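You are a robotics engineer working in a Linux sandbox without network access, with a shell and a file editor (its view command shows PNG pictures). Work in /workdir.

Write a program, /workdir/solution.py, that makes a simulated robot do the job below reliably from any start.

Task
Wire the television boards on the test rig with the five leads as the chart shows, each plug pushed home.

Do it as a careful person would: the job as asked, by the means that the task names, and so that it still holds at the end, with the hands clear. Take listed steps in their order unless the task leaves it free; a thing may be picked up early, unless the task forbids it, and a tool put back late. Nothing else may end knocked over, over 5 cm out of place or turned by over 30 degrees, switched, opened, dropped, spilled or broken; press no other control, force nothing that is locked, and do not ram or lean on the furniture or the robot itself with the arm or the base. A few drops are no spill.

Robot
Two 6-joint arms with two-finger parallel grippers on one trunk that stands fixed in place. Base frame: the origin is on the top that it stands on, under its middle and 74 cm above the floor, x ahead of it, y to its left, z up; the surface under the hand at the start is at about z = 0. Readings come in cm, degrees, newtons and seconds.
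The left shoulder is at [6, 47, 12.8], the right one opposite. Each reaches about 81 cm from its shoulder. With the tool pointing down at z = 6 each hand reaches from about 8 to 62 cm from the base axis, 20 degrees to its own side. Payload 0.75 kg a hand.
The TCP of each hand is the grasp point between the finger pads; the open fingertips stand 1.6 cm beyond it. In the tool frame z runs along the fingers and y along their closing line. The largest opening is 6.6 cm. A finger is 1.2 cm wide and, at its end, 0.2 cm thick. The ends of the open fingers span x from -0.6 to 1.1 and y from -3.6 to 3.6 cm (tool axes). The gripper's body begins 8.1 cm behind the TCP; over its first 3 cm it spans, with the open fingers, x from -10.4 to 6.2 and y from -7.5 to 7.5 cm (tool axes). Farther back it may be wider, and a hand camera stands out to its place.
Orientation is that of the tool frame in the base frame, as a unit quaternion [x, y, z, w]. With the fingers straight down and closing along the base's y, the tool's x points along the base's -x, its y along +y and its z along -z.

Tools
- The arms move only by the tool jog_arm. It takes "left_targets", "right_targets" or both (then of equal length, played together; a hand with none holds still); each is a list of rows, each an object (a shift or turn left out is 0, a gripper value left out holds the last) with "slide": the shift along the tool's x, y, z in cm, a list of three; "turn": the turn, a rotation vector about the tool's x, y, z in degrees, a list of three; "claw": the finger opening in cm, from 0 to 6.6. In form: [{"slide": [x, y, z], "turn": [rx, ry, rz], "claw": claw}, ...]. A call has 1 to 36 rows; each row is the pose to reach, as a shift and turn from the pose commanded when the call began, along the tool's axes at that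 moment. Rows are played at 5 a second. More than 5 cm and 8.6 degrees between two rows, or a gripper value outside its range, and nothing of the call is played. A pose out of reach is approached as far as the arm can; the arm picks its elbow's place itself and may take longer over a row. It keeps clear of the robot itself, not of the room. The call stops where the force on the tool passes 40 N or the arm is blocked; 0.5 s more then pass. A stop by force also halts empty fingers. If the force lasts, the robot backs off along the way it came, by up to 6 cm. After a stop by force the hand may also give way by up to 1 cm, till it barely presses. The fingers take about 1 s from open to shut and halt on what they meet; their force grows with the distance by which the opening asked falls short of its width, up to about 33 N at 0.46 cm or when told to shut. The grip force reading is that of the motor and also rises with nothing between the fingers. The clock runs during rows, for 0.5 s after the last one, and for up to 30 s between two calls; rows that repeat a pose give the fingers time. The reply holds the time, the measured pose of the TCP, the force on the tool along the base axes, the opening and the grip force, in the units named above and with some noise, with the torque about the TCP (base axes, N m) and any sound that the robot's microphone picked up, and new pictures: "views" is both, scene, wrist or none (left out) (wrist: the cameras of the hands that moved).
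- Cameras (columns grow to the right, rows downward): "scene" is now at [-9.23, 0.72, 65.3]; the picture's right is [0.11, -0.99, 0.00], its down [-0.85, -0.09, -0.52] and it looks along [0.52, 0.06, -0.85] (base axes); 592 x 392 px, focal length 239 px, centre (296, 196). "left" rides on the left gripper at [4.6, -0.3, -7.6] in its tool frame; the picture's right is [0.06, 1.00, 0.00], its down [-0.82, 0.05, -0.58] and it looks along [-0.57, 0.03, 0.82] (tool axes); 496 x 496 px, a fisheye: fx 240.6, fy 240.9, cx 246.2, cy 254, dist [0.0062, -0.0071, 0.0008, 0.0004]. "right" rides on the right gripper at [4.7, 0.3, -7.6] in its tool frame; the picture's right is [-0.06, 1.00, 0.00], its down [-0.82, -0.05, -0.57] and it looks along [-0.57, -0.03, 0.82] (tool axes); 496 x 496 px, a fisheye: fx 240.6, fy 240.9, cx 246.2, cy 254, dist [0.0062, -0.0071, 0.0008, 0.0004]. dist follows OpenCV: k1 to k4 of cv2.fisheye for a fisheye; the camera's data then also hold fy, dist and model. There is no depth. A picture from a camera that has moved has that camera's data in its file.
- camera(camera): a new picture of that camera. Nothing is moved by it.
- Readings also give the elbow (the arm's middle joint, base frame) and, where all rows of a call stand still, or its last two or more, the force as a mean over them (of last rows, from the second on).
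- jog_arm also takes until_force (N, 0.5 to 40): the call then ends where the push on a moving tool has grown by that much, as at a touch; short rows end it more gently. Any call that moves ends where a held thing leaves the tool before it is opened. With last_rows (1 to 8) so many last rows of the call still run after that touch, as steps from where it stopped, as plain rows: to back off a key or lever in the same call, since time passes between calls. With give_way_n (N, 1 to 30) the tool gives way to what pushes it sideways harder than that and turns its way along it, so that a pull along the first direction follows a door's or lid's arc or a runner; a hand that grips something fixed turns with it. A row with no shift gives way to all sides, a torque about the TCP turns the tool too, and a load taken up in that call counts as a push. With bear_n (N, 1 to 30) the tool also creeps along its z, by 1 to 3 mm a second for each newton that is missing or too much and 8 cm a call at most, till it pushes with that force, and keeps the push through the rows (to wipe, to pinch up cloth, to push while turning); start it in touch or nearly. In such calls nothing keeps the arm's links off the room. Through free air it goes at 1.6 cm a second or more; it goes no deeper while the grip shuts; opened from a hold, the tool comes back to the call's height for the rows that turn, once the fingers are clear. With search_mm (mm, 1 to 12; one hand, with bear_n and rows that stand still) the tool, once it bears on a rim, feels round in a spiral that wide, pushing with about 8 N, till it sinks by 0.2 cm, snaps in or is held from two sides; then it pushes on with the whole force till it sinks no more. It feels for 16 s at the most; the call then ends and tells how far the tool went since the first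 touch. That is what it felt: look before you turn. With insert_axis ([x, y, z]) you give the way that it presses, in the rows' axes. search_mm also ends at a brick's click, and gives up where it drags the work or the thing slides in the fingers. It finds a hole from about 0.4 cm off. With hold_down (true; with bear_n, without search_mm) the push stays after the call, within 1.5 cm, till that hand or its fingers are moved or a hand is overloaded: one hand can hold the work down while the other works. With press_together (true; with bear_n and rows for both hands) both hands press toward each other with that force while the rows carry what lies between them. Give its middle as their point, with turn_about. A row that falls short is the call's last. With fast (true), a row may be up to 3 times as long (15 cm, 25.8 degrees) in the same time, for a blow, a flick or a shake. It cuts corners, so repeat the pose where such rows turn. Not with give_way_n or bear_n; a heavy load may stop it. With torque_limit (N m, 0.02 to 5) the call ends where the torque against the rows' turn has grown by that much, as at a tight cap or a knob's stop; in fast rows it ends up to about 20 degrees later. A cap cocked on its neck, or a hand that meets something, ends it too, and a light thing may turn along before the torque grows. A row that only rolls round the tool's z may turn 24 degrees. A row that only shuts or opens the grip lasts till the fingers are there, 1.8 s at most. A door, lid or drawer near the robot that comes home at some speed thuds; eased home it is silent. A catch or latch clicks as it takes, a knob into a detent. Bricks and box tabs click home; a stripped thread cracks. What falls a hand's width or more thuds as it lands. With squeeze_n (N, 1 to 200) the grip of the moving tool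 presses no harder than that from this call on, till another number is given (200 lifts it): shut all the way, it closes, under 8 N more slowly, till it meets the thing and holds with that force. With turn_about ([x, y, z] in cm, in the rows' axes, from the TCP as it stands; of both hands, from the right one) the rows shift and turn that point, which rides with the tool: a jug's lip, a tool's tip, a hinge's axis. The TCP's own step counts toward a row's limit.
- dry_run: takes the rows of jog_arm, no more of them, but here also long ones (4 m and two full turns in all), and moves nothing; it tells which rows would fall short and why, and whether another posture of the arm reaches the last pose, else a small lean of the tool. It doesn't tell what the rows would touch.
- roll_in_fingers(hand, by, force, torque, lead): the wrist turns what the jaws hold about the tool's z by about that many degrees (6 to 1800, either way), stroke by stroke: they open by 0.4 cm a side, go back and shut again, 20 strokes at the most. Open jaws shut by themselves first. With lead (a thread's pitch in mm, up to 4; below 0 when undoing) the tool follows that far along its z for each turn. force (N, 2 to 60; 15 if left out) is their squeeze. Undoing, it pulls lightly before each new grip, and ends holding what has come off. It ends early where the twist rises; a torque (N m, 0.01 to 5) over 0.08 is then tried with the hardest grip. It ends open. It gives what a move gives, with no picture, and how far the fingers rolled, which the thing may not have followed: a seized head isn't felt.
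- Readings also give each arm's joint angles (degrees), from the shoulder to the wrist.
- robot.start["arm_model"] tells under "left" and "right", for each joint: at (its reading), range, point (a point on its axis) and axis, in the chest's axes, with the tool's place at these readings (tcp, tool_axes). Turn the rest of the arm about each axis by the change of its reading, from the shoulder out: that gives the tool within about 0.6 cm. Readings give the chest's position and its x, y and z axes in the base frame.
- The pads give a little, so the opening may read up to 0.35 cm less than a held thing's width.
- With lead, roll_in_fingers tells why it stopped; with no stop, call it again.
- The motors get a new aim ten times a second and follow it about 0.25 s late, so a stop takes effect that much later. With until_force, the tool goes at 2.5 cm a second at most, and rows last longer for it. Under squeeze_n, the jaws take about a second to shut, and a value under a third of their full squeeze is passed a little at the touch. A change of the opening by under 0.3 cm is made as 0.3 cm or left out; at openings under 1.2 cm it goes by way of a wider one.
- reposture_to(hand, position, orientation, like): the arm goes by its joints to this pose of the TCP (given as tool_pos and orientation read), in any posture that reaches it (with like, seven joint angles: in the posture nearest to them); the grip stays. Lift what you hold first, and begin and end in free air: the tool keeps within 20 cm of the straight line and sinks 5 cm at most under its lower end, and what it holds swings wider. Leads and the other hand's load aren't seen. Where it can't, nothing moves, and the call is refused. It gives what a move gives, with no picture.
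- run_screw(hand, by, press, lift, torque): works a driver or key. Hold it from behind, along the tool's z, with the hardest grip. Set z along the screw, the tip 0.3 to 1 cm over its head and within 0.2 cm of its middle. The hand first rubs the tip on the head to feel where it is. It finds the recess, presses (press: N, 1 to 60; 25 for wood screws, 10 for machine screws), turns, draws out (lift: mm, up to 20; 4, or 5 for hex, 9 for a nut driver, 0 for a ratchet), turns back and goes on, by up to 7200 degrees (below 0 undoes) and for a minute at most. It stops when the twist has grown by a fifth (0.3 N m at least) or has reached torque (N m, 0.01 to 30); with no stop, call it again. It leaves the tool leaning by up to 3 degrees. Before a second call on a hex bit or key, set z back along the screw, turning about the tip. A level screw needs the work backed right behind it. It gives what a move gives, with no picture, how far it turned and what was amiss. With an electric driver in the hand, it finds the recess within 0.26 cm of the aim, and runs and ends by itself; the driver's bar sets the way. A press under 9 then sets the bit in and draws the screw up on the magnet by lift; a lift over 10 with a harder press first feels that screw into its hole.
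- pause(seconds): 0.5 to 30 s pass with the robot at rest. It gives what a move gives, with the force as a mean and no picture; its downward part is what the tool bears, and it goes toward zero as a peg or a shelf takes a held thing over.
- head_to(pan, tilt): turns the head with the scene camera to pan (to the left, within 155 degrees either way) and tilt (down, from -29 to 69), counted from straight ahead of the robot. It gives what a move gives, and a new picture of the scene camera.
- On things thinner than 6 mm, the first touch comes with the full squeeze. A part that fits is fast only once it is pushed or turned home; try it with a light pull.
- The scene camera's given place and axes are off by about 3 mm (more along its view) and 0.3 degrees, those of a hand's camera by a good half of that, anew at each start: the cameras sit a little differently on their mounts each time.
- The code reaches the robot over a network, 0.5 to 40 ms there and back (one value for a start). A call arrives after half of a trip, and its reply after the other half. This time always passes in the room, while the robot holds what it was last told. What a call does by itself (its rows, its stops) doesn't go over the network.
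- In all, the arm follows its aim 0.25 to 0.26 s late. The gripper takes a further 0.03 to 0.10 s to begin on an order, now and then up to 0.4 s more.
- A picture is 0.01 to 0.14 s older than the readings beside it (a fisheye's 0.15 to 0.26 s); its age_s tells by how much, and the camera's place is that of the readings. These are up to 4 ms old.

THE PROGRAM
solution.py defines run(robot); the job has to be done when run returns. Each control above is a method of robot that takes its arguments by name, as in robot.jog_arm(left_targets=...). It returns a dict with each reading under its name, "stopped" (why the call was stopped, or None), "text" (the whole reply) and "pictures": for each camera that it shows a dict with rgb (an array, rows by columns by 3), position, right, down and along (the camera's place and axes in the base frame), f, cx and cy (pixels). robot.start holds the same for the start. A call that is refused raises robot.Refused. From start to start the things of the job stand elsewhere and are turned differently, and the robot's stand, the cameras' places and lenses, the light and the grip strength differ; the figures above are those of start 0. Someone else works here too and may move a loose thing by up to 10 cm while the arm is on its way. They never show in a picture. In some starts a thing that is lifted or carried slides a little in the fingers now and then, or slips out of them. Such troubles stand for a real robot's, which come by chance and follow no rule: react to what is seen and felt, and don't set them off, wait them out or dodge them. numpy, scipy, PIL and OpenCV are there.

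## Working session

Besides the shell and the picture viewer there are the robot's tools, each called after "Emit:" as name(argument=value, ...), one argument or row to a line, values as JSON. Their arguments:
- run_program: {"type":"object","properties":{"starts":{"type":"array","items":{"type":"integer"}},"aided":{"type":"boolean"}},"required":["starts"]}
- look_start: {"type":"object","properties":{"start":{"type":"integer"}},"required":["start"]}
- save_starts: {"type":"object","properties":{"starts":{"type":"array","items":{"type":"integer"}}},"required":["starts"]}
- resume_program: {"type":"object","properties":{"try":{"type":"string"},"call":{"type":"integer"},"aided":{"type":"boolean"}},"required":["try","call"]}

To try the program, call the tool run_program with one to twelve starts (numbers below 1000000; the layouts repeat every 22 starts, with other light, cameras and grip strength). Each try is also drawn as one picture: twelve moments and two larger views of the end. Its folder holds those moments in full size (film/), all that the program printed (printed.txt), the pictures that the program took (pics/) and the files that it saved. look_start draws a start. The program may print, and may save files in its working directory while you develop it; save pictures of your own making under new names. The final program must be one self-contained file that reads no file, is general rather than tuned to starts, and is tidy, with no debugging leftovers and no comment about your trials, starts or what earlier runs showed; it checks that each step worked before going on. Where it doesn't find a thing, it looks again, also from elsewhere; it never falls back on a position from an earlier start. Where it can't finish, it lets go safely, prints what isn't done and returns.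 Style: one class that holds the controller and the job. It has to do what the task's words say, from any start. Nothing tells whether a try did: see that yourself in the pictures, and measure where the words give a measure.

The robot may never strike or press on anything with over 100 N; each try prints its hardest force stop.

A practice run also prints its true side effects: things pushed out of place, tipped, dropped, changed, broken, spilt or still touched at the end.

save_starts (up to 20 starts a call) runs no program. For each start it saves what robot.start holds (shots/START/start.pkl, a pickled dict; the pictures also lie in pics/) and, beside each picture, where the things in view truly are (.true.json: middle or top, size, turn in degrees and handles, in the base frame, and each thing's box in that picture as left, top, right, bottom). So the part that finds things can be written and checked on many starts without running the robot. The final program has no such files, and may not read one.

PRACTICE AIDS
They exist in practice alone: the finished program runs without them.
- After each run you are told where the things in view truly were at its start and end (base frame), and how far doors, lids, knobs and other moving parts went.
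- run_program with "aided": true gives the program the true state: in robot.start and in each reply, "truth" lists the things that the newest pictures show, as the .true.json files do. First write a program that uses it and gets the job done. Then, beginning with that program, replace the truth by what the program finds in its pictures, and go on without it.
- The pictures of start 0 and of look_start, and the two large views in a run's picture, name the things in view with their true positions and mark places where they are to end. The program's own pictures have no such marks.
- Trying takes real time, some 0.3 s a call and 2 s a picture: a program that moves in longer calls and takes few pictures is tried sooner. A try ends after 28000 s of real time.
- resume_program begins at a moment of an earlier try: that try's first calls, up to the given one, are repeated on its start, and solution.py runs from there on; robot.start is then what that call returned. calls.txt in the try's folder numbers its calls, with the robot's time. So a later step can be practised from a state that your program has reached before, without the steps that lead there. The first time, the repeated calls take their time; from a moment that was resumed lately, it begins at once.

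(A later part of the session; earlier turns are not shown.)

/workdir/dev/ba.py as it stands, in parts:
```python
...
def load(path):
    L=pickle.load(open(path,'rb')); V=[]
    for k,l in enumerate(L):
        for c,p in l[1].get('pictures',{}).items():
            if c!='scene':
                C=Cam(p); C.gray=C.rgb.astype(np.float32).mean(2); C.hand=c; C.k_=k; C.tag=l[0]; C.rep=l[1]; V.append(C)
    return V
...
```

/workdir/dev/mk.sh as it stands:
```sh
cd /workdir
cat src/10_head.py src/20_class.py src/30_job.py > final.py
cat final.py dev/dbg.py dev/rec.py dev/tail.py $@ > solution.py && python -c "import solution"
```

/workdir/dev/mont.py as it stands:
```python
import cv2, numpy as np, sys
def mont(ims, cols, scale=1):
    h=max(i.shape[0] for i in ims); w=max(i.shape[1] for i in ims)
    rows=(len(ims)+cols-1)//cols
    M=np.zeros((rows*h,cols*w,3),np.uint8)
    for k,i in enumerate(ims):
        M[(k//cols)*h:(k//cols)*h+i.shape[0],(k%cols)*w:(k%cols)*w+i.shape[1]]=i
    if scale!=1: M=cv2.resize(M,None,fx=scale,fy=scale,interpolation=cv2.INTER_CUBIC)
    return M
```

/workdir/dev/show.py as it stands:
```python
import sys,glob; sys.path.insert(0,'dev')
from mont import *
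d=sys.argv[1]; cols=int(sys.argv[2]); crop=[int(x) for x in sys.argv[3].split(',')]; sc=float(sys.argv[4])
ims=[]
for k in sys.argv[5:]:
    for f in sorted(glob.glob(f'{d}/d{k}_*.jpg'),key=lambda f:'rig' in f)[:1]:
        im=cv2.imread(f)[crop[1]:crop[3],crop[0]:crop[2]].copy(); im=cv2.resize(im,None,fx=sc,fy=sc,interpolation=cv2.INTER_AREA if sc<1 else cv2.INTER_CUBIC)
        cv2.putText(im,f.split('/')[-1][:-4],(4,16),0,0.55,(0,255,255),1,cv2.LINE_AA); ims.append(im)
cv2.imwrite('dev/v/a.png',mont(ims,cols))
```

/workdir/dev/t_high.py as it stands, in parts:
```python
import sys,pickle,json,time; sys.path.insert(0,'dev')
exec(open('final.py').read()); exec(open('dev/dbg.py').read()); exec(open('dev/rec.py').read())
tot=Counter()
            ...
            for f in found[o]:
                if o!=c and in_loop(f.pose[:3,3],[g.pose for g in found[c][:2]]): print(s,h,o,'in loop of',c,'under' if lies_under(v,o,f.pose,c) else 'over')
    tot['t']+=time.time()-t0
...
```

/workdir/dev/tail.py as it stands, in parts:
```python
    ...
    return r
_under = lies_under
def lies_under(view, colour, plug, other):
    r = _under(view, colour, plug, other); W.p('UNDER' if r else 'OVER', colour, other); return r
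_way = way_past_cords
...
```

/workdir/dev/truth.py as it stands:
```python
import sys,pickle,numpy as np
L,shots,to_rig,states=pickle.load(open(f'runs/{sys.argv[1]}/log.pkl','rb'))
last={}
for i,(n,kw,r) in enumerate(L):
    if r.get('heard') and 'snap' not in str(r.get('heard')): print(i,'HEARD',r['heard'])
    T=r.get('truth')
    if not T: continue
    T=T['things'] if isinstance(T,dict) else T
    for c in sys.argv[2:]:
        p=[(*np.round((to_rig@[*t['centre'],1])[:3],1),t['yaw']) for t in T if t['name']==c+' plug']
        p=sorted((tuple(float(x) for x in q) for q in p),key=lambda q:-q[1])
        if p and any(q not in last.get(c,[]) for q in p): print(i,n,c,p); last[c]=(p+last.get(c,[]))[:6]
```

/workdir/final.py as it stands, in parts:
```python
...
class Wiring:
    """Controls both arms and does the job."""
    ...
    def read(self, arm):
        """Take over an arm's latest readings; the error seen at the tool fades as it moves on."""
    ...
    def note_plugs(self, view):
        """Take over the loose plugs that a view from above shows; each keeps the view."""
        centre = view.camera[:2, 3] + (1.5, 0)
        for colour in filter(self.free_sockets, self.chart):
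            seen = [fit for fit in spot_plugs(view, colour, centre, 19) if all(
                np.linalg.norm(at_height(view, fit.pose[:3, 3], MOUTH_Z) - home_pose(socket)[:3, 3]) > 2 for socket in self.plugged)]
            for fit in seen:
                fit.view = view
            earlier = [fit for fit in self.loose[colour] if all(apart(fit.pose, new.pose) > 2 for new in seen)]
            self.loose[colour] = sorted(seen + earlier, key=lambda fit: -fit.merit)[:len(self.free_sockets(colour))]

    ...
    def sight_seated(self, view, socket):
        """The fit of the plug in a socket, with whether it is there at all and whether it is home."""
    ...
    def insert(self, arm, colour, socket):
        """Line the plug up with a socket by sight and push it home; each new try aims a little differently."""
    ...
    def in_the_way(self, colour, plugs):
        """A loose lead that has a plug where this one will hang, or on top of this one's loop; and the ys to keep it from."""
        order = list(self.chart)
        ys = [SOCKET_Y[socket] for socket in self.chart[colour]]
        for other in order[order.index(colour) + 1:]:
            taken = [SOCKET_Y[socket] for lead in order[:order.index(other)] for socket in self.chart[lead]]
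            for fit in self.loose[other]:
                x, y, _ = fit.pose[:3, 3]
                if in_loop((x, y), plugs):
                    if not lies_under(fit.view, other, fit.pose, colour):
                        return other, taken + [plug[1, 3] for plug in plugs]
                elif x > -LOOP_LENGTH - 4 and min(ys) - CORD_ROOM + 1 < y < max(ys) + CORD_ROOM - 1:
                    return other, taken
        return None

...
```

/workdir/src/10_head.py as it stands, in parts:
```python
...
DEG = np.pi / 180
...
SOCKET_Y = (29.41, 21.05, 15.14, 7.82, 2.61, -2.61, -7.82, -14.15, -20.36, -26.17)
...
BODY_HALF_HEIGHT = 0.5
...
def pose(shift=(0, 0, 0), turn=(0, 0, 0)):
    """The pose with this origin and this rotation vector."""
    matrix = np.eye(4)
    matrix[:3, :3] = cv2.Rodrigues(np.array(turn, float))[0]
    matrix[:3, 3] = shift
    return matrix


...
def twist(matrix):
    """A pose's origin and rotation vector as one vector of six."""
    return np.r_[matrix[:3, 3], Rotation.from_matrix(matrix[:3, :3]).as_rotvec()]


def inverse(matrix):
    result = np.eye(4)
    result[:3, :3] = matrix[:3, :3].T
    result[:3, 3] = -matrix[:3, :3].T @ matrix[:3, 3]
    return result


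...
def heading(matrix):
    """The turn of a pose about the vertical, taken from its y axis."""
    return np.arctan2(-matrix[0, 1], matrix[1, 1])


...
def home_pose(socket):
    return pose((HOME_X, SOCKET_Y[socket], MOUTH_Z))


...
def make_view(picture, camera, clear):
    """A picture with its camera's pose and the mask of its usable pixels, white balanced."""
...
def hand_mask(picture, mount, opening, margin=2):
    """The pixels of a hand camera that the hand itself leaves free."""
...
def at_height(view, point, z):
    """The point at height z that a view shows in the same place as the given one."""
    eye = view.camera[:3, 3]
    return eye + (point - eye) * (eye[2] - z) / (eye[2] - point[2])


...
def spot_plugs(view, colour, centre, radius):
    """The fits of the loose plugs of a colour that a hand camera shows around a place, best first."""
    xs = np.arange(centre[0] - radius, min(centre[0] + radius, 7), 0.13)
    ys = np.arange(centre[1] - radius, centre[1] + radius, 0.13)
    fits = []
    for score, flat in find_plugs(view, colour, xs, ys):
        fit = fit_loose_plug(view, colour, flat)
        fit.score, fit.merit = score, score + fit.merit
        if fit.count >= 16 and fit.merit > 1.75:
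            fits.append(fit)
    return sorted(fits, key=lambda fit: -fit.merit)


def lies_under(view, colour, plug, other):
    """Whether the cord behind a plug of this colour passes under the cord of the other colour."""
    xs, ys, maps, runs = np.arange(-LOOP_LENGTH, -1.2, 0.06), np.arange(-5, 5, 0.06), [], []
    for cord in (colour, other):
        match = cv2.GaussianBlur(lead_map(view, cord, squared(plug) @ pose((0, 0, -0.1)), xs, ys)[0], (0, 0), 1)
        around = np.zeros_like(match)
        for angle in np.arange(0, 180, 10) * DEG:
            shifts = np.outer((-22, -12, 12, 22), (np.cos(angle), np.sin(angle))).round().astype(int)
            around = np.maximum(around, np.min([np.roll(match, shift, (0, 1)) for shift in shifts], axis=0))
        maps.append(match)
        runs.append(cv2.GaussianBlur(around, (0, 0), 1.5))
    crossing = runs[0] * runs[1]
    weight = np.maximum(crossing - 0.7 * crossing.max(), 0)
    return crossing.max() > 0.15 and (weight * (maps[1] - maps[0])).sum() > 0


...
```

```bash
cd /workdir && python - <<'EOF'
p='src/10_head.py'; s=open(p).read()
def rep(a,b):
    global s
    assert s.count(a)==1,(s.count(a),a)
    s=s.replace(a,b)
rep('''def lies_under(view, colour, plug, other):
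    """Whether the cord behind a plug of this colour passes under the cord of the other colour."""''','''def lies_over(view, colour, plug, other):
    """Whether the cord behind a plug of this colour is seen to pass over the cord of the other colour."""''')
rep("(weight * (maps[1] - maps[0])).sum() > 0","(weight * (maps[0] - maps[1])).sum() > 0")
open(p,'w').write(s)
p='src/30_job.py'; s=open(p).read()
rep("if not lies_under(fit.view","if lies_over(fit.view")
rep('''            for fit in seen:
                fit.view = view
''','''            for fit in seen:
                fit.view, fit.pose = view, fit.flat
''')
open(p,'w').write(s)
p='src/10_head.py'; s=open(p).read()
rep('''        fit.score, fit.merit = score, score + fit.merit
''','''        fit.score, fit.merit = score, score + fit.merit
        fit.flat = pose(at_height(view, fit.pose[:3, 3], BODY_HALF_HEIGHT), (0, 0, heading(fit.pose)))
''')
open(p,'w').write(s)
EOF
sed -i "s/_under = lies_under/_over = lies_over/; s/def lies_under/def lies_over/; s/r = _under(view, colour, plug, other); W.p('UNDER' if r else 'OVER'/r = _over(view, colour, plug, other); W.p('OVER' if r else 'NOT OVER'/" dev/tail.py; sh dev/mk.sh
sed -e "s/    return crossing.max() > 0.15/    print('   cross',round(float(crossing.max()),2),[round(float((weight*m).sum()\/max(weight.sum(),1e-9)),2) for m in maps]); return crossing.max() > 0.15/" final.py > /tmp/f.py
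sed -e "s#final.py#/tmp/f.py#; s/'under' if lies_under(v,o,f.pose,c) else 'over'/lies_over(v,o,f.flat,c)/" dev/t_high.py > /tmp/t.py; python /tmp/t.py | grep -v MISS | paste - - | cut -c1-100
cat > dev/t_seat.py <<'EOF'
import sys,pickle,json,time; sys.path.insert(0,'dev')
exec(open('final.py').read()); exec(open('dev/dbg.py').read()); exec(open('dev/rec.py').read())
for run in sys.argv[1:]:
    L,shots,to_rig,states=pickle.load(open(f'runs/{run}/log.pkl','rb'))
    w=Wiring.__new__(Wiring); R={}
    for sh in shots:
        P=L[sh['call']][2]['pictures'][sh['hand']]
        if not sh['plugged']: continue
        v=make_view(P,sh['camera'],hand_mask(P,sh['mount'],sh['opening'])); w.plugged=sh['plugged']
        for k in w.plugged:
            if abs(v.camera[1,3]-SOCKET_Y[k])<9 and v.camera[0,3]>-15 and (sh['held'] is None):
                f=w.sight_seated(v,k); t=twist(inverse(home_pose(k))@f.pose)
                R.setdefault((k,w.plugged[k]),[]).append(f"{sh['call']}:{f.count}/{f.share:.2f} {t[0]:+.2f},{t[1]:+.2f},{t[2]:+.2f},{t[5]/DEG:+.0f}{'' if f.home else '!'}")
    for k in R: print(run[4:],k,' | '.join(R[k][:6]))
EOF
python dev/t_seat.py 009_start1 010_start0 010_start3 010_start10 010_start5
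```

```text
   cross 0.05 [0.52, 0.36]	1 left red in loop of black False
   cross 0.57 [1.0, 0.0]	4 left green in loop of black True
   cross 0.19 [0.09, 0.98]	5 left black in loop of green False
   cross 0.24 [1.0, 0.0]	7 left blue in loop of green True
   cross 0.0 [0.0, 0.0]	7 left blue in loop of green False
   cross 0.08 [0.91, 0.15]	8 left green in loop of black False
   cross 0.01 [1.0, 0.0]	10 left red in loop of black False
   cross 0.0 [0.0, 0.0]	11 right green in loop of blue False
   cross 0.0 [0.92, 0.04]	12 left red in loop of black False
13 left YAW black [-12.59  24.88   1.25] yaw -173.3 roll 14.7 pitch 13.5 1.1232242416946985 0.911111
14 right yellow in loop of blue False	   cross 0.65 [1.0, 0.0]
16 right yellow in loop of blue True	   cross 0.0 [0.98, 0.0]
17 left red in loop of black False	   cross 0.92 [1.0, 0.0]
17 right yellow in loop of blue True	Counter({'vis': 153, 'hit': 151, 't': 34.558300256729126, 'tilt
start1 (9, 'green') 82:23/0.70 -0.01,-0.07,-0.01,-4 | 158:21/0.91 -0.01,-0.06,+0.01,+0
start1 (5, 'yellow') 201:19/1.00 +0.01,-0.04,-0.02,-1 | 204:0/0.00 +0.00,+0.00,+0.00,+0! | 206:0/0.00 +0.00,+0.00,+0.00,+0!
start1 (8, 'yellow') 232:21/1.00 +0.01,-0.08,+0.03,+0 | 235:32/1.00 +0.02,-0.07,+0.03,+0 | 237:20/1.00 +0.01,-0.07,+0.05,+1
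start1 (6, 'blue') 232:16/1.00 +0.01,-0.03,-0.01,+0 | 235:21/1.00 +0.07,-0.02,+0.01,-0 | 237:0/0.00 +0.00,+0.00,+0.00,+0!
start1 (3, 'black') 366:0/0.00 +0.00,+0.00,+0.00,+0! | 369:20/0.65 +0.06,-0.01,+0.00,+2 | 371:0/0.00 +0.00,+0.00,+0.00,+0!
start1 (1, 'red') 434:0/0.00 +0.00,+0.00,+0.00,+0! | 438:0/0.00 +0.00,+0.00,+0.00,+0! | 440:0/0.00 +0.00,+0.00,+0.00,+0!
start0 (9, 'green') 95:34/1.00 +0.01,-0.01,-0.00,-2 | 98:30/0.91 +0.07,-0.04,-0.02,-2 | 100:32/1.00 +0.08,-0.04,+0.00,-2 | 150:0/0.00 +0.21,-0.00,+0.01,-3! | 153:0/0.00 +0.00,+0.00,+0.00,+0! | 155:0/0.00 +0.00,+0.00,+0.00,+0!
start0 (8, 'yellow') 180:0/0.00 +0.00,+0.00,+0.00,+0! | 183:0/0.00 +0.00,+0.00,+0.00,+0! | 185:0/0.00 +0.00,+0.00,+0.00,+0! | 211:15/0.65 +0.00,-0.06,+0.02,-1 | 214:25/1.00 -0.00,-0.04,+0.02,-1 | 216:0/0.00 +0.00,+0.00,+0.00,+0!
start0 (6, 'blue') 211:14/1.00 +0.00,-0.01,-0.00,+1 | 214:10/1.00 +0.09,+0.01,+0.01,+0! | 216:0/0.00 +0.00,+0.00,+0.00,+0!
start0 (3, 'black') 279:0/0.00 +0.00,+0.00,+0.00,+0! | 282:22/0.69 +0.05,+0.00,-0.00,+1 | 284:0/0.00 +0.00,+0.00,+0.00,+0!
start0 (2, 'black') 341:15/0.71 +0.07,+0.00,-0.00,-4
start0 (1, 'red') 374:0/0.00 +0.00,+0.00,+0.00,+0! | 377:0/0.00 +0.00,+0.00,+0.00,+0! | 379:0/0.00 +0.00,+0.00,+0.00,+0! | 392:0/0.00 +0.00,+0.00,+0.00,+0! | 394:0/0.00 +0.00,+0.00,+0.00,+0!
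start3 (9, 'green') 77:21/1.00 -0.01,+0.03,+0.00,+0 | 114:13/0.59 -0.01,-0.08,+0.02,-2!
start3 (8, 'yellow') 154:33/1.00 +0.03,-0.07,+0.02,-3 | 209:16/0.80 +0.02,-0.09,+0.03,-1 | 213:32/1.00 -0.01,-0.02,+0.01,-1 | 215:31/1.00 -0.01,-0.03,+0.00,-1
start3 (5, 'yellow') 176:22/1.00 +0.03,-0.02,-0.02,+3
start3 (6, 'blue') 209:16/1.00 -0.47,-0.00,-0.01,+1! | 213:36/1.00 -0.47,-0.02,-0.07,+1! | 215:25/1.00 -0.45,-0.02,-0.11,+0!
start3 (3, 'black') 350:0/0.00 +0.00,+0.00,+0.00,+0! | 432:26/0.70 +0.05,+0.01,-0.02,-2 | 448:25/0.68 +0.06,+0.01,-0.02,-2
start3 (2, 'black') 385:0/0.00 +0.00,+0.00,+0.00,+0! | 416:17/0.77 +0.04,-0.01,+0.00,-1 | 419:16/0.67 +0.02,+0.02,+0.00,-0 | 421:7/0.41 +0.12,-0.00,+0.01,+0! | 432:24/0.65 +0.06,+0.01,-0.01,-3 | 435:25/0.71 +0.04,+0.03,-0.02,-0
start3 (0, 'red') 416:0/0.00 +0.00,+0.00,+0.00,+0! | 419:0/0.00 +0.00,+0.00,+0.00,+0! | 487:6/1.00 +0.07,+0.01,+0.00,-2! | 490:26/1.00 +0.05,+0.03,+0.03,-0 | 492:10/1.00 +0.11,+0.03,+0.05,-1!
start10 (9, 'green') 86:26/1.00 -0.02,+0.07,+0.01,-1 | 119:15/0.60 -0.03,-0.03,-0.01,-5! | 123:0/0.00 +0.00,+0.00,+0.00,+0! | 125:0/0.00 +0.00,+0.00,+0.00,+0!
start10 (5, 'yellow') 158:17/1.00 -0.01,-0.02,-0.01,+3 | 162:8/0.80 -0.11,-0.03,+0.01,-4! | 168:30/1.00 -0.01,-0.03,-0.02,+1 | 171:0/0.00 +0.00,+0.00,+0.00,+0! | 221:4/0.17 +0.15,+0.05,+0.02,+4! | 225:0/0.00 +0.00,+0.00,+0.00,+0!
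start10 (4, 'green') 162:34/1.00 -0.01,+0.05,-0.00,-1 | 168:32/1.00 -0.01,+0.05,+0.00,+1 | 171:31/0.97 -0.02,+0.06,-0.01,+0 | 225:32/1.00 +0.02,-0.03,-0.03,+4 | 227:17/1.00 +0.05,-0.01,-0.02,+3
start10 (8, 'yellow') 191:16/0.89 -0.02,-0.06,+0.02,-1 | 194:30/1.00 -0.02,-0.03,+0.02,-1 | 196:0/0.00 +0.00,+0.00,+0.00,+0!
start10 (7, 'blue') 221:16/0.73 -0.01,-0.06,+0.02,-1
start10 (3, 'black') 283:0/0.00 +0.00,+0.00,+0.00,+0! | 371:28/0.76 +0.05,+0.03,-0.03,-2
start10 (2, 'black') 326:15/0.79 +0.03,-0.01,+0.00,-1 | 354:18/0.86 +0.03,-0.02,-0.00,-0 | 358:15/0.60 +0.02,+0.02,+0.00,+1! | 360:7/0.47 +0.23,-0.00,+0.03,-0! | 371:29/0.78 +0.03,+0.00,-0.01,-1 | 374:21/0.75 +0.06,+0.01,-0.03,-1
start10 (0, 'red') 354:0/0.00 +0.00,+0.00,+0.00,+0! | 374:0/0.00 +0.00,+0.00,+0.00,+0!
start5 (9, 'green') 92:13/0.65 -0.13,-0.01,-0.00,-4 | 123:17/0.68 -0.10,-0.02,-0.01,-3
start5 (5, 'yellow') 156:19/1.00 +0.08,+0.01,-0.01,+3 | 159:7/1.00 -0.01,-0.01,-0.00,+1! | 161:0/0.00 +0.00,+0.00,+0.00,+0! | 175:16/1.00 +0.04,-0.00,-0.00,+4 | 178:7/1.00 -0.02,-0.01,-0.00,+1! | 180:0/0.00 +0.00,+0.00,+0.00,+0!
start5 (8, 'yellow') 212:16/0.76 -0.01,-0.06,+0.02,-2 | 215:32/1.00 -0.07,-0.00,-0.00,-1 | 217:30/1.00 -0.06,-0.00,-0.02,-1
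start5 (6, 'blue') 212:8/1.00 -0.01,-0.01,-0.00,+1! | 215:27/1.00 +0.05,-0.02,+0.01,-0 | 217:0/0.00 +0.00,+0.00,+0.00,+0!
start5 (3, 'black') 293:0/0.00 +0.00,+0.00,+0.00,+0! | 296:0/0.00 +0.00,+0.00,+0.00,+0! | 298:0/0.00 +0.00,+0.00,+0.00,+0! | 348:30/0.81 +0.05,+0.03,-0.00,-0
start5 (2, 'black') 333:25/0.89 +0.12,-0.03,+0.01,-3 | 348:15/0.94 +0.04,+0.05,+0.02,-2 | 378:15/0.71 +0.18,-0.05,+0.03,-2
start5 (4, 'green') 348:26/0.79 +0.02,-0.03,-0.02,-2
start5 (0, 'red') 378:0/0.00 +0.00,+0.00,+0.00,+0! | 381:22/1.00 +0.08,+0.03,-0.02,+2 | 383:6/1.00 +0.08,+0.01,-0.01,+1!
```

```bash
cd /workdir && sh dev/mk.sh && cat > dev/lg.sh <<'EOF'
# compact log: dev/lg.sh DIR [from] [to]
grep -v '^$' runs/$1/printed.txt | awk -v a=${2:-0} -v b=${3:-99999} '{n=substr($0,2,4)+0; if(n>=a&&n<=b)print}' | grep -v 'rig .* ok\|< pick True\|< carry True\|< press True\|< insert True\|> survey\|> press\|held ok\|again ok\|\] *spot \|> carry\|> pick\|> insert\|> inspect\|\] *grip .*\]  *at' | grep -v 'move .*tip \[[^]]*\] *$' | sed 's/ roll -\?0.0 pitch -\?0.0//g; s/  */ /g' | cut -c1-190
EOF
```

```text
(no output)
```

Emit:
run_program(
  starts=[0,11],
  aided=true,
)

```text
start 0: the program ran to its end; ended at 770 s after 574 calls; force stops 0; side effects: none; picture: runs/012_start0/film.png
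truly, at the start (base frame, cm): red lead middle [18.8, 29.3, 0.3]; red plug middle [24.3, 36.0, 0.5], turned -60.0 degrees; red plug middle [27.3, 31.1, 0.5], turned -58.0 degrees; black lead middle [19.0, 26.0, 0.5]; black plug middle [27.7, 24.6, 0.5], turned -120.0 degrees; black plug middle [25.0, 20.1, 0.5], turned -111.0 degrees; blue lead middle [18.8, -20.1, 0.4]; blue plug middle [24.4, -12.9, 0.5], turned -56.0 degrees; blue plug middle [27.3, -18.5, 0.5], turned -56.0 degrees; yellow lead middle [15.5, -27.6, 0.4]; yellow plug middle [26.4, -25.9, 0.5], turned -111.0 degrees; yellow plug middle [21.5, -35.9, 0.5], turned -110.0 degrees; green lead middle [13.5, 5.2, 0.2]; green plug middle [25.7, 10.7, 0.5], turned -108.0 degrees; green plug middle [20.1, -6.5, 0.5], turned -108.0 degrees; wiring chart middle [55.4, 9.3, 11.5], turned -89.0 degrees
truly, at the end (base frame, cm): red lead middle [22.9, 24.9, 2.7]; red plug middle [30.9, 29.0, 3.9], turned -91.0 degrees; red plug middle [30.9, 20.7, 4.0], turned -90.0 degrees; black lead middle [22.8, 11.2, 3.0]; black plug middle [31.0, 14.8, 4.0], turned -90.0 degrees; black plug middle [31.0, 7.5, 4.0], turned -90.0 degrees; blue lead middle [22.1, -10.3, 1.6]; blue plug middle [30.9, -8.1, 4.0], turned -90.0 degrees; blue plug middle [28.6, -16.7, 0.6], turned -113.0 degrees; yellow lead middle [22.7, -12.2, 2.2]; yellow plug middle [30.9, -2.9, 4.0], turned -90.0 degrees; yellow plug middle [30.9, -20.6, 4.0], turned -90.0 degrees; green lead middle [23.1, -12.1, 2.8]; green plug middle [30.9, 2.3, 3.9], turned -90.0 degrees; green plug middle [30.9, -26.4, 4.0], turned -91.0 degrees; wiring chart middle [55.4, 9.3, 11.5], turned -89.0 degrees
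4 home 33 1.0 [-0.03  0.02 -0.02] yaw 0.1 roll 0.1 pitch 0.1
[566]  seated 5 home 34 1.0 [-0.02 -0.01  0.03] yaw -1.2 roll -1.2 pitch -0.4
[566]  seated 6 home 32 0.94 [ 0.01 -0.04 -0.01] yaw 0.5 roll 1.0 pitch -0.7
[571]  rig right ok 164 0.98 [-0.11 -0.05 -0.15] [-0.29  0.29  0.09] at [ -2.55 -23.38   9.93]
[571]  seated 8 home 39 0.85 [-0.   -0.02  0.01] yaw 1.6 roll 1.5 pitch -0.5
[571]  seated 9 home 36 0.82 [ 0.   -0.04 -0.  ] yaw -2.7 roll -1.1 pitch -1.6
Not done: blue plug in socket 8

start 11: the program ran to its end; ended at 921 s after 669 calls; force stops 0; side effects: none; picture: runs/012_start11/film.png
truly, at the start (base frame, cm): red lead middle [11.3, 23.6, 0.3]; red plug middle [19.2, 27.8, 0.5], turned -82.0 degrees; red plug middle [19.7, 21.7, 0.5], turned -80.0 degrees; black lead middle [16.5, 16.0, 0.3]; black plug middle [24.7, 17.4, 0.5], turned -108.0 degrees; black plug middle [24.1, 10.4, 0.5], turned -108.0 degrees; blue lead middle [18.2, -13.2, 0.3]; blue plug middle [26.5, -10.0, 0.5], turned -90.0 degrees; blue plug middle [26.4, -16.5, 0.5], turned -90.0 degrees; yellow lead middle [14.9, -26.5, 0.3]; yellow plug middle [24.8, -22.5, 0.5], turned -100.0 degrees; yellow plug middle [22.8, -33.8, 0.5], turned -100.0 degrees; green lead middle [15.8, -3.3, 0.3]; green plug middle [26.5, 4.7, 0.5], turned -95.0 degrees; green plug middle [24.8, -13.2, 0.5], turned -95.0 degrees; wiring chart middle [54.9, 10.7, 11.5], turned -92.0 degrees
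truly, at the end (base frame, cm): red lead middle [22.8, 24.9, 3.2]; red plug middle [30.9, 29.0, 4.0], turned -90.0 degrees; red plug middle [31.0, 20.7, 4.0], turned -90.0 degrees; black lead middle [22.7, 11.2, 3.5]; black plug middle [30.9, 14.8, 4.0], turned -90.0 degrees; black plug middle [30.9, 7.5, 4.0], turned -90.0 degrees; blue lead middle [23.1, -12.1, 2.3]; blue plug middle [30.9, -8.1, 4.0], turned -90.0 degrees; blue plug middle [30.9, -14.4, 4.0], turned -90.0 degrees; yellow lead middle [22.5, -11.9, 1.8]; yellow plug middle [30.9, -3.0, 3.9], turned -89.0 degrees; yellow plug middle [30.9, -20.6, 3.9], turned -91.0 degrees; green lead middle [23.1, -12.1, 2.9]; green plug middle [30.9, 2.3, 4.0], turned -89.0 degrees; green plug middle [30.9, -26.4, 4.0], turned -91.0 degrees; wiring chart middle [54.9, 10.7, 11.5], turned -92.0 degrees
5 home 38 0.84 [-0.04 -0.06  0.  ] yaw 2.5 roll 0.8 pitch -1.3
[661]  seated 6 home 36 0.97 [0.03 0.   0.01] yaw 0.2 roll -0.8 pitch -1.2
[661]  seated 7 home 33 0.94 [ 0.03 -0.04  0.01] yaw 0.3 roll -0.9 pitch -2.1
[666]  rig right ok 137 0.95 [-0.05 -0.05 -0.11] [-0.19  0.3   0.12] at [ -2.59 -23.41  10.03]
[666]  seated 8 home 40 0.87 [-0.04 -0.    0.  ] yaw 1.5 roll 2.3 pitch -1.4
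[666]  seated 9 home 23 0.7 [ 0.02 -0.01 -0.01] yaw -2.3 roll -0.4 pitch -2.1
All five leads are plugged home.
```

```bash
cd /workdir; sh dev/lg.sh 012_start0 0 330
```

```text
[ 0] > prepare
[ 7] < prepare True
[ 7] > advance blue
[ 10] < survey ['[ -7.56 -12.82 0.5 ] yaw 34.0', '[ -4.7 -18.48 0.5 ] yaw 33.8']
[ 10] > lay_aside green [-7.8, -14.2, -2.6, -20.4]
[ 13] < survey ['[-6.34 11.11 0.5 ] yaw -18.8', '[-11.87 -6.05 0.5 ] yaw -18.0']
[ 14] plan right tilt 15 slack 16.5 11.3 crowd 0.0
[ 24] shut 0.0 1.27 32.9 F [-0.3, 0.7, 4.0] at [-11.91 -5.99 2.05]
[ 24] > lay_down right green [-12. 2.39 0.5 ] yaw 15.0
[ 28] > advance blue
[ 33] < survey ['[ -7.59 -12.83 0.5 ] yaw 33.6', '[ -4.71 -18.48 0.5 ] yaw 33.5']
[ 33] > plug_in blue [ -7.59 -12.83 0.5 ] yaw 33.6 6
[ 34] plan right tilt 15 slack 25.7 15.6 crowd 0.0
[ 43] shut 0.0 1.58 33.0 F [0.6, 0.3, 3.8] at [ -7.71 -12.89 2.05]
[ 58] move [21 0 0] F [-19.1, -0.26, -3.41] tip [ 0.72 -0. 0.06] snap
[ 62] seated 6 home 38 1.0 [ 0.04 -0.03 -0. ] yaw 0.4 roll 0.0 pitch -0.3
[ 62] > advance blue
[ 67] < survey ['[ -3.11 -18.86 0.5 ] yaw -15.5']
[ 67] > plug_in blue [ -3.11 -18.86 0.5 ] yaw -15.5 7
[ 68] plan right tilt 15 slack 25.5 20.9 crowd 0.0
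[ 76] move F [-2.83, -3.54, 18.04] miss [ 0.36 -0.01 0.74] 
[ 79] < pick FAILED
[ 79] > advance blue
[ 84] < survey ['[ -2.81 -18.89 0.5 ] yaw -17.9']
[ 84] > plug_in blue [ -2.81 -18.89 0.5 ] yaw -17.9 7
[ 85] plan right tilt 15 slack 25.1 20.9 crowd 0.0
[ 95] move F [-4.97, -2.55, 19.27] miss [-0.06 0.19 0.76] 
[ 98] < pick FAILED
[ 98] > advance blue
[103] < survey ['[ -2.7 -18.62 0.5 ] yaw -16.1']
[103] > plug_in blue [ -2.7 -18.62 0.5 ] yaw -16.1 7
[104] plan right tilt 15 slack 25.0 20.9 crowd 0.0
[111] move F [-8.64, -6.95, 21.87] miss [-0.13 0.2 0.78] 
[114] < pick FAILED
[114] > advance blue
[119] < survey ['[ -2.54 -18.34 0.5 ] yaw -13.1']
[119] > plug_in blue [ -2.54 -18.34 0.5 ] yaw -13.1 7
[120] plan right tilt 15 slack 24.9 20.9 crowd 0.0
[127] move F [-8.13, -7.42, 21.0] miss [-0.13 0.24 0.78] 
[130] < pick FAILED
[130] > advance blue
[135] < survey ['[ -2.35 -18.07 0.5 ] yaw -11.9']
[135] > plug_in blue [ -2.35 -18.07 0.5 ] yaw -11.9 7
[136] plan right tilt 15 slack 24.7 20.9 crowd 0.0
[144] move F [-7.24, -4.75, 20.46] miss [-0.06 0.34 0.81] 
[147] < pick FAILED
[147] > advance blue
[152] < survey ['[ -2.14 -17.79 0.5 ] yaw -9.2']
[152] > plug_in blue [ -2.14 -17.79 0.5 ] yaw -9.2 7
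[153] plan right tilt 15 slack 24.6 20.9 crowd 0.0
[161] move F [-5.47, -3.73, 19.06] miss [-0.06 0.15 0.72] 
[164] < pick FAILED
[164] > advance blue
[169] < survey ['[ -1.88 -17.4 0.5 ] yaw -7.3']
[169] > plug_in blue [ -1.88 -17.4 0.5 ] yaw -7.3 7
[170] plan right tilt 15 slack 24.2 20.8 crowd 0.0
[177] move F [-3.76, -4.78, 18.8] miss [ 0.35 -0.08 0.73] 
[180] < pick FAILED
[180] > advance blue
[185] < survey ['[ -1.67 -17.28 0.5 ] yaw -10.1']
[185] > plug_in blue [ -1.67 -17.28 0.5 ] yaw -10.1 7
[186] plan right tilt 15 slack 23.8 20.8 crowd 0.0
[194] move F [-6.45, -5.04, 19.12] miss [-0.04 0.15 0.73] 
[197] < pick FAILED
[197] > advance blue
[202] < survey ['[ -1.53 -17.08 0.5 ] yaw -7.9']
[202] > plug_in blue [ -1.53 -17.08 0.5 ] yaw -7.9 7
[203] plan right tilt 15 slack 23.7 20.8 crowd 0.0
[211] move F [-5.56, -4.05, 18.04] miss [-0.03 0.12 0.72] 
[214] < pick FAILED
[214] > advance blue
[219] < survey ['[ -1.43 -16.85 0.5 ] yaw -6.2']
[219] > plug_in blue [ -1.43 -16.85 0.5 ] yaw -6.2 7
[220] plan right tilt 15 slack 23.6 20.8 crowd 0.0
[227] move F [-6.58, -5.74, 20.78] miss [0.02 0.19 0.73] 
[230] < pick FAILED
[230] > advance yellow
[238] < survey ['[ -2.81 -17.94 0.5 ] yaw -21.4', '[-11.37 -33.18 0.5 ] yaw -49.8']
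[238] > plug_in yellow [ -2.81 -17.94 0.5 ] yaw -21.4 5
[239] plan right tilt 15 slack 23.9 10.8 crowd 0.0
[241] SIDESTEP -1.2
[246] move F [-5.51, -3.16, 17.64] miss [-0.07 0.25 0.49] 
[248] shut 0.0 1.27 32.3 F [1.3, 1.4, 0.0] at [ -3.13 -17.57 2.61]
[252] held BAD 22 1.0 d [ 0.05 -0.02 -0.02] [-0.02 1.75 -0.21] toe [0.1 0.01 0.58] tilt 20 w 1.27
[252] < insert FAILED
[252] > lay_down right yellow [-8. -2.54 0.5 ] yaw -0.0
[256] > advance yellow
[264] < survey ['[-6.81 -2.29 0.5 ] yaw 26.3', '[ -8.75 -27.59 0.5 ] yaw -39.2']
[264] > plug_in yellow [-6.81 -2.29 0.5 ] yaw 26.3 5
[265] plan right tilt 15 slack 15.3 10.9 crowd 0.0
[267] again TILTED [-6.8 -2.21 0.51] yaw 26.4 roll 0.6 pitch -8.1
[270] again TILTED [-6.84 -2.24 0.57] yaw 26.6 roll 0.7 pitch -8.7
[273] shut 0.0 1.27 33.2 F [-1.8, -3.8, 0.2] at [-6.7 -2.04 2.2 ]
[286] move [17 0 0] F [-16.41, -3.71, -0.26] tip [0.68 0.02 0.04] snap
[290] seated 5 home 34 1.0 [ 0.02 -0.02 0. ] yaw -0.3 roll 0.0 pitch -0.8
[290] > advance yellow
[295] < survey ['[ -8.34 -25.48 0.5 ] yaw -55.1']
[295] > plug_in yellow [ -8.34 -25.48 0.5 ] yaw -55.1 8
[296] plan right tilt 15 slack 30.1 25.9 crowd 0.0
[305] shut 0.0 1.27 33.2 F [-1.4, 0.8, 6.7] at [ -8.36 -25.29 1.99]
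[318] move [21 0 0] F [-17.08, 1.67, -5.03] tip [0.67 0.01 0.08] snap
[322] seated 8 home 34 1.0 [ 0.01 -0.03 0.01] yaw 0.1 roll 0.1 pitch -0.2
[322] > advance green
[330] < survey ['[-6.34 11.09 0.5 ] yaw -18.6', '[-12.08 2.36 0.5 ] yaw 14.7']
[330] > plug_in green [-12.08 2.36 0.5 ] yaw 14.7 9
Not done: blue plug in socket 8
```

```bash
cd /workdir && ls runs/012_start0 | head -30 | tr '\n' ' '; python dev/truth.py 012_start0 blue yellow | head -12; python dev/show.py runs/012_start0 3 146,246,846,946 0.6 033 062 067 070 073 244
```

```text
calls.txt d010_survey.jpg d013_survey.jpg d016_pick.jpg d020_pick.jpg d033_survey.jpg d036_pick.jpg d039_pick.jpg d048_insert.jpg d051_insert.jpg d062_plug_in.jpg d067_survey.jpg d070_pick.jpg d074_pick.jpg d084_survey.jpg d087_pick.jpg d091_pick.jpg d103_survey.jpg d106_pick.jpg d109_pick.jpg d119_survey.jpg d122_pick.jpg d125_pick.jpg d135_survey.jpg d138_pick.jpg d141_pick.jpg d152_survey.jpg d155_pick.jpg d158_pick.jpg d169_survey.jpg 0 start blue [(-7.5, -12.9, 0.5, -56.0), (-4.6, -18.5, 0.5, -56.0)]
0 start yellow [(-5.4, -25.9, 0.5, -111.0), (-10.3, -35.9, 0.5, -110.0)]
43 jog_arm blue [(-7.6, -12.8, 0.5, -56.0), (-4.6, -18.5, 0.5, -56.0)]
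44 jog_arm blue [(-8.3, -12.8, 6.2, -56.0), (-4.6, -18.7, 0.7, -55.0)]
45 jog_arm blue [(-4.5, -8.4, 4.4, -91.0), (-3.5, -18.9, 0.5, -95.0)]
45 jog_arm yellow [(-5.9, -21.3, 0.5, -121.0), (-10.8, -35.1, 0.5, -133.0)]
46 jog_arm blue [(-3.0, -7.9, 4.0, -90.0), (-3.3, -19.0, 0.5, -99.0)]
46 jog_arm yellow [(-5.5, -20.6, 0.5, -121.0), (-11.0, -34.5, 0.5, -135.0)]
47 jog_arm blue [(-3.0, -8.1, 3.9, -90.0), (-3.3, -19.0, 0.5, -99.0)]
49 jog_arm blue [(-2.2, -8.1, 3.9, -90.0), (-3.3, -19.0, 0.5, -99.0)]
50 jog_arm blue [(-2.2, -8.2, 3.9, -89.0), (-3.3, -19.0, 0.5, -100.0)]
50 jog_arm yellow [(-5.4, -20.5, 0.5, -122.0), (-11.0, -34.4, 0.5, -135.0)]Exception ignored on flushing sys.stdout:
BrokenPipeError: [Errno 32] Broken pipe
```

View /workdir/dev/v/a.png

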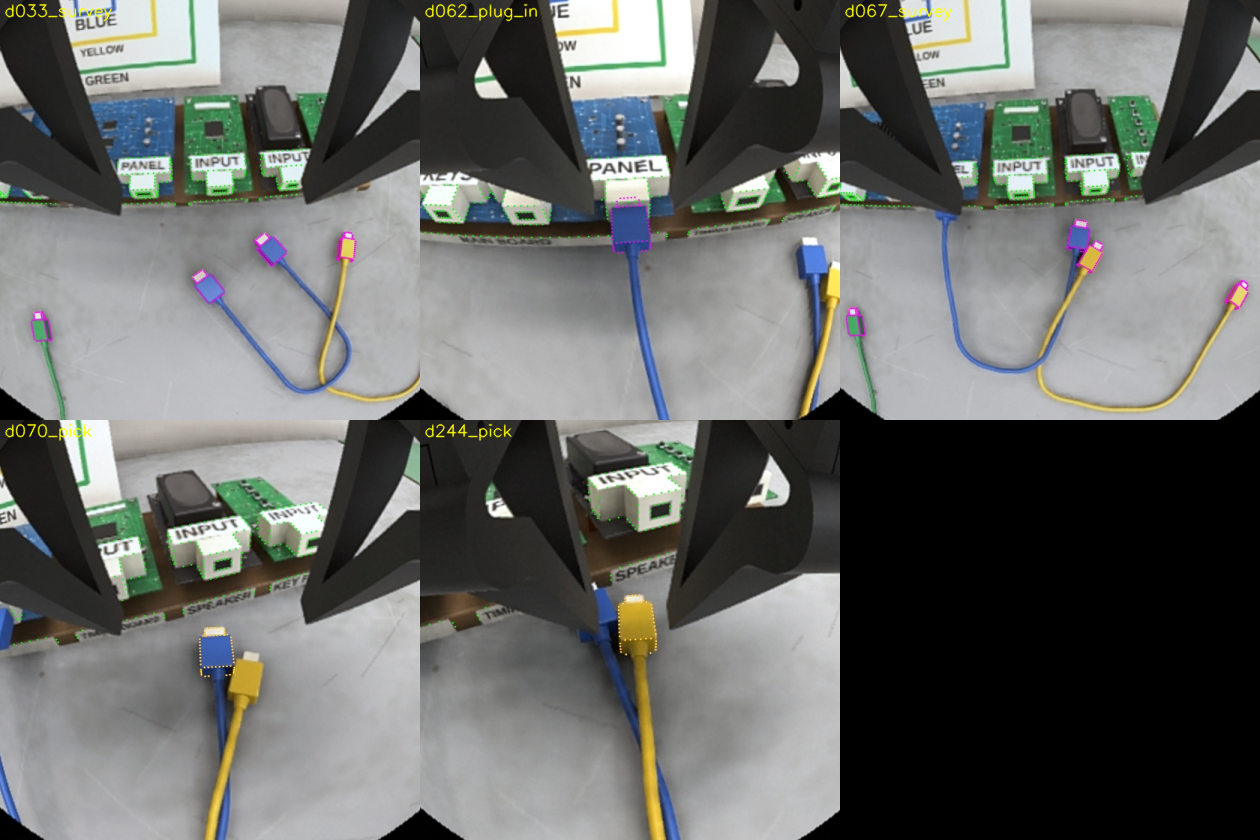

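```bash
cd /workdir && sh dev/lg.sh 012_start0 330 | grep -v 'seated . home\|\] shut\|> advance\|snap$'; echo; sh dev/lg.sh 012_start11 | grep -v 'seated . home\|\] shut\|> advance\|snap$'
```

```text
[330] < survey ['[-6.34 11.09 0.5 ] yaw -18.6', '[-12.08 2.36 0.5 ] yaw 14.7']
[330] > plug_in green [-12.08 2.36 0.5 ] yaw 14.7 9
[331] plan right tilt 15 slack 11.2 30.2 crowd 0.0
[364] < survey ['[-8.85 1.98 0.5 ] yaw 52.0']
[364] > plug_in green [-8.85 1.98 0.5 ] yaw 52.0 4
[365] plan left tilt 15 slack 8.7 10.6 crowd 0.0
[407] < survey ['[-4.3 25.14 0.5 ] yaw -31.8', '[-6.98 20.59 0.5 ] yaw -21.5']
[407] > plug_in black [-6.98 20.59 0.5 ] yaw -21.5 3
[408] plan left tilt 15 slack 31.1 15.1 crowd 0.0
[443] < survey ['[-6.16 20.79 0.5 ] yaw 42.2']
[443] > plug_in black [-6.16 20.79 0.5 ] yaw 42.2 2
[444] plan left tilt 15 slack 25.6 21.2 crowd 0.0
[478] < survey ['[-7.75 36.3 0.5 ] yaw 31.2', '[-4.72 31.32 0.5 ] yaw 31.3']
[478] > plug_in red [-4.72 31.32 0.5 ] yaw 31.3 1
[479] plan left tilt 15 slack 34.2 25.8 crowd 0.0
[481] SIDESTEP -2.7
[513] < survey ['[-7.64 35.83 0.5 ] yaw 52.5']
[513] > plug_in red [-7.64 35.83 0.5 ] yaw 52.5 0
[514] plan left tilt 15 slack 37.2 31.6 crowd 0.0
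[517] SIDESTEP -2.7
[522] move F [-4.31, -0.33, 15.48] miss [-0.05 -0.16 0.11] 
[545] seated 0 NOT HOME 34 1.0 [-0.14 0.04 0. ] yaw -0.4 roll 0.1 pitch 2.5

[ 0] > prepare
[ 7] < prepare True
[ 10] < survey ['[-5.47 -9.78 0.5 ] yaw 0.8', '[ -5.59 -16.22 0.5 ] yaw -0.9']
[ 10] OVER green blue
[ 10] > lay_aside green [-7.8, -14.2, -2.6, -20.4, -9.8, -16.2]
[ 13] < survey ['[-5.52 5.11 0.5 ] yaw -6.4', '[ -7.22 -13.01 0.5 ] yaw -4.7']
[ 15] plan left tilt 15 slack 15.8 22.0 crowd 0.0
[ 26] > lay_down left green [-13. 11.49 0.5 ] yaw 15.0
[ 36] < survey ['[-5.49 -9.77 0.5 ] yaw 1.5', '[ -5.57 -16.24 0.5 ] yaw -0.8']
[ 36] OVER green blue
[ 36] > lay_aside green [-7.8, -14.2, -2.6, -20.4, -9.8, -16.2]
[ 42] < survey ['[-13.05 11.06 0.5 ] yaw 21.7', '[ -7.21 -12.93 0.5 ] yaw -6.3']
[ 44] plan left tilt 15 slack 20.3 24.4 crowd 0.0
[ 52] > lay_down left green [-13. 14.74 0.5 ] yaw 15.0
[ 62] < survey ['[-5.49 -9.76 0.5 ] yaw 0.0', '[ -5.56 -16.28 0.5 ] yaw -0.7']
[ 62] OVER green blue
[ 62] > lay_aside green [-7.8, -14.2, -2.6, -20.4, -9.8, -16.3]
[ 78] < survey ['[-13.18 14.88 0.5 ] yaw 28.4', '[ -7.31 -12.6 0.5 ] yaw -18.1']
[ 79] plan left tilt 15 slack 23.4 26.1 crowd 0.0
[ 89] > lay_down left green [-13. 16.44 0.5 ] yaw 15.0
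[ 99] < survey ['[-5.48 -9.77 0.5 ] yaw 0.3', '[ -5.57 -16.28 0.5 ] yaw -0.6']
[ 99] OVER green blue
[ 99] > lay_aside green [-7.8, -14.2, -2.6, -20.4, -9.8, -16.3]
[115] < survey ['[-13.07 16.23 0.5 ] yaw 27.8', '[ -7.46 -12.31 0.5 ] yaw -23.9']
[117] plan right tilt 15 slack 21.0 10.4 crowd 0.0
[129] > lay_down right green [-7. 2.39 0.5 ] yaw 15.0
[138] < survey ['[-5.48 -9.77 0.5 ] yaw 1.6', '[ -5.57 -16.3 0.5 ] yaw 0.5']
[138] > plug_in blue [-5.48 -9.77 0.5 ] yaw 1.6 6
[139] plan right tilt 15 slack 20.3 15.9 crowd 0.0
[173] < survey ['[ -4.89 -16.52 0.5 ] yaw -25.6']
[173] > plug_in blue [ -4.89 -16.52 0.5 ] yaw -25.6 7
[174] plan right tilt 15 slack 23.7 21.3 crowd 0.0
[210] < survey ['[ -7.17 -22.23 0.5 ] yaw -10.7', '[ -9.23 -33.57 0.5 ] yaw -9.3']
[210] > plug_in yellow [ -7.17 -22.23 0.5 ] yaw -10.7 5
[211] plan right tilt 15 slack 31.0 11.3 crowd 0.0
[253] < survey ['[-10.54 -23.22 0.5 ] yaw -59.3']
[253] > plug_in yellow [-10.54 -23.22 0.5 ] yaw -59.3 8
[254] plan right tilt 15 slack 29.0 26.3 crowd 0.0
[296] < survey ['[-12.81 15.66 0.5 ] yaw 13.1', '[-7.44 2.32 0.5 ] yaw 24.4']
[296] > plug_in green [-7.44 2.32 0.5 ] yaw 24.4 9
[298] plan right tilt 15 slack 11.4 30.6 crowd 0.0
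[336] < survey ['[-13.15 7.24 0.5 ] yaw 82.3']
[336] > lay_aside black [-7.8, -14.2, -2.6, -20.4, 2.6, -26.2]
[339] < survey ['[-7.45 17.43 0.5 ] yaw 19.9', '[-7.36 5.6 0.5 ] yaw -3.3']
[340] plan left tilt 15 slack 16.0 16.2 crowd 0.0
[351] > lay_down left black [-7. 7.61 0.5 ] yaw 15.0
[360] < survey ['[-12.64 7.29 0.5 ] yaw 91.2']
[360] > lay_aside black [-7.8, -14.2, -2.6, -20.4, 2.6, -26.2]
[363] < survey ['[-7.59 17.26 0.5 ] yaw 25.1', '[-6.6 6.58 0.5 ] yaw 7.3']
[364] plan left tilt 15 slack 15.8 16.2 crowd 0.0
[372] > lay_down left black [-7. 7.61 0.5 ] yaw 15.0
[381] < survey ['[-12.35 6.71 0.5 ] yaw 84.0']
[381] > lay_aside black [-7.8, -14.2, -2.6, -20.4, 2.6, -26.2]
[384] < survey ['[-7.64 17.21 0.5 ] yaw 26.0', '[-6.6 4.95 0.5 ] yaw -5.6']
[385] plan left tilt 15 slack 15.4 16.2 crowd 0.0
[396] > lay_down left black [-7. 7.61 0.5 ] yaw 15.0
[405] < survey ['[-12.54 7.2 0.5 ] yaw 88.6']
[405] > lay_aside black [-7.8, -14.2, -2.6, -20.4, 2.6, -26.2]
[408] < survey ['[-8.07 16.72 0.5 ] yaw 24.0', '[-6.82 6.48 0.5 ] yaw 7.5']
[409] plan left tilt 15 slack 15.8 16.2 crowd 0.0
[418] > lay_down left black [-7. 7.61 0.5 ] yaw 15.0
[427] < survey ['[-12.61 7.17 0.5 ] yaw 91.5']
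[427] > plug_in green [-12.61 7.17 0.5 ] yaw 91.5 4
[428] plan left tilt 15 slack 12.1 10.2 crowd 0.0
[440] held BAD 27 0.93 d [ 0.09 -0.15 -0.1 ] [ 0.1 -23.49 0.05] toe [ 0.3 0.15 -0.12] tilt -9 w 1.3
[440] < insert FAILED
[440] > lay_down left green [-8. 2.45 0.5 ] yaw -0.0
[449] < survey ['[-8.15 2.23 0.5 ] yaw 43.7']
[449] > plug_in green [-8.15 2.23 0.5 ] yaw 43.7 4
[450] plan left tilt 15 slack 8.9 10.2 crowd 0.0
[483] < survey ['[-8.2 16.56 0.5 ] yaw 23.6', '[-6.83 6.64 0.5 ] yaw 5.8']
[483] > plug_in black [-6.83 6.64 0.5 ] yaw 5.8 3
[484] plan left tilt 15 slack 16.1 14.8 crowd 0.0
[519] < survey ['[-6.72 17.96 0.5 ] yaw 40.2']
[519] > plug_in black [-6.72 17.96 0.5 ] yaw 40.2 2
[520] plan left tilt 15 slack 23.3 21.1 crowd 0.0
[553] < survey ['[-12.92 28.16 0.5 ] yaw 7.7', '[-12.31 22.01 0.5 ] yaw 9.5']
[553] > plug_in red [-12.92 28.16 0.5 ] yaw 7.7 0
[554] plan left tilt 15 slack 37.5 31.8 crowd 0.0
[557] SIDESTEP -1.5
[579] move [33 0 0] F [-3.22, 0.83, -1.82] tip [4.74 1.67 2.24] stopped in row 3 (left hand): the held thing left the tool; the commanded pose is now the measured one 
[580] < press FAILED
[581] < insert FAILED
[581] > lay_down left red [-8. 29.54 0.5 ] yaw -0.0
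[589] < survey ['[-2.3 28.87 0.5 ] yaw -13.5', '[-7.38 19.01 0.5 ] yaw -45.8']
[589] > plug_in red [-2.3 28.87 0.5 ] yaw -13.5 0
[590] plan left tilt 15 slack 34.2 31.7 crowd 0.0
[592] SIDESTEP -1.5
[620] < survey ['[-7.26 18.84 0.5 ] yaw -42.3']
[620] > plug_in red [-7.26 18.84 0.5 ] yaw -42.3 1
[621] plan left tilt 15 slack 30.5 25.8 crowd 0.0
[623] SIDESTEP -1.5
All five leads are plugged home.
```

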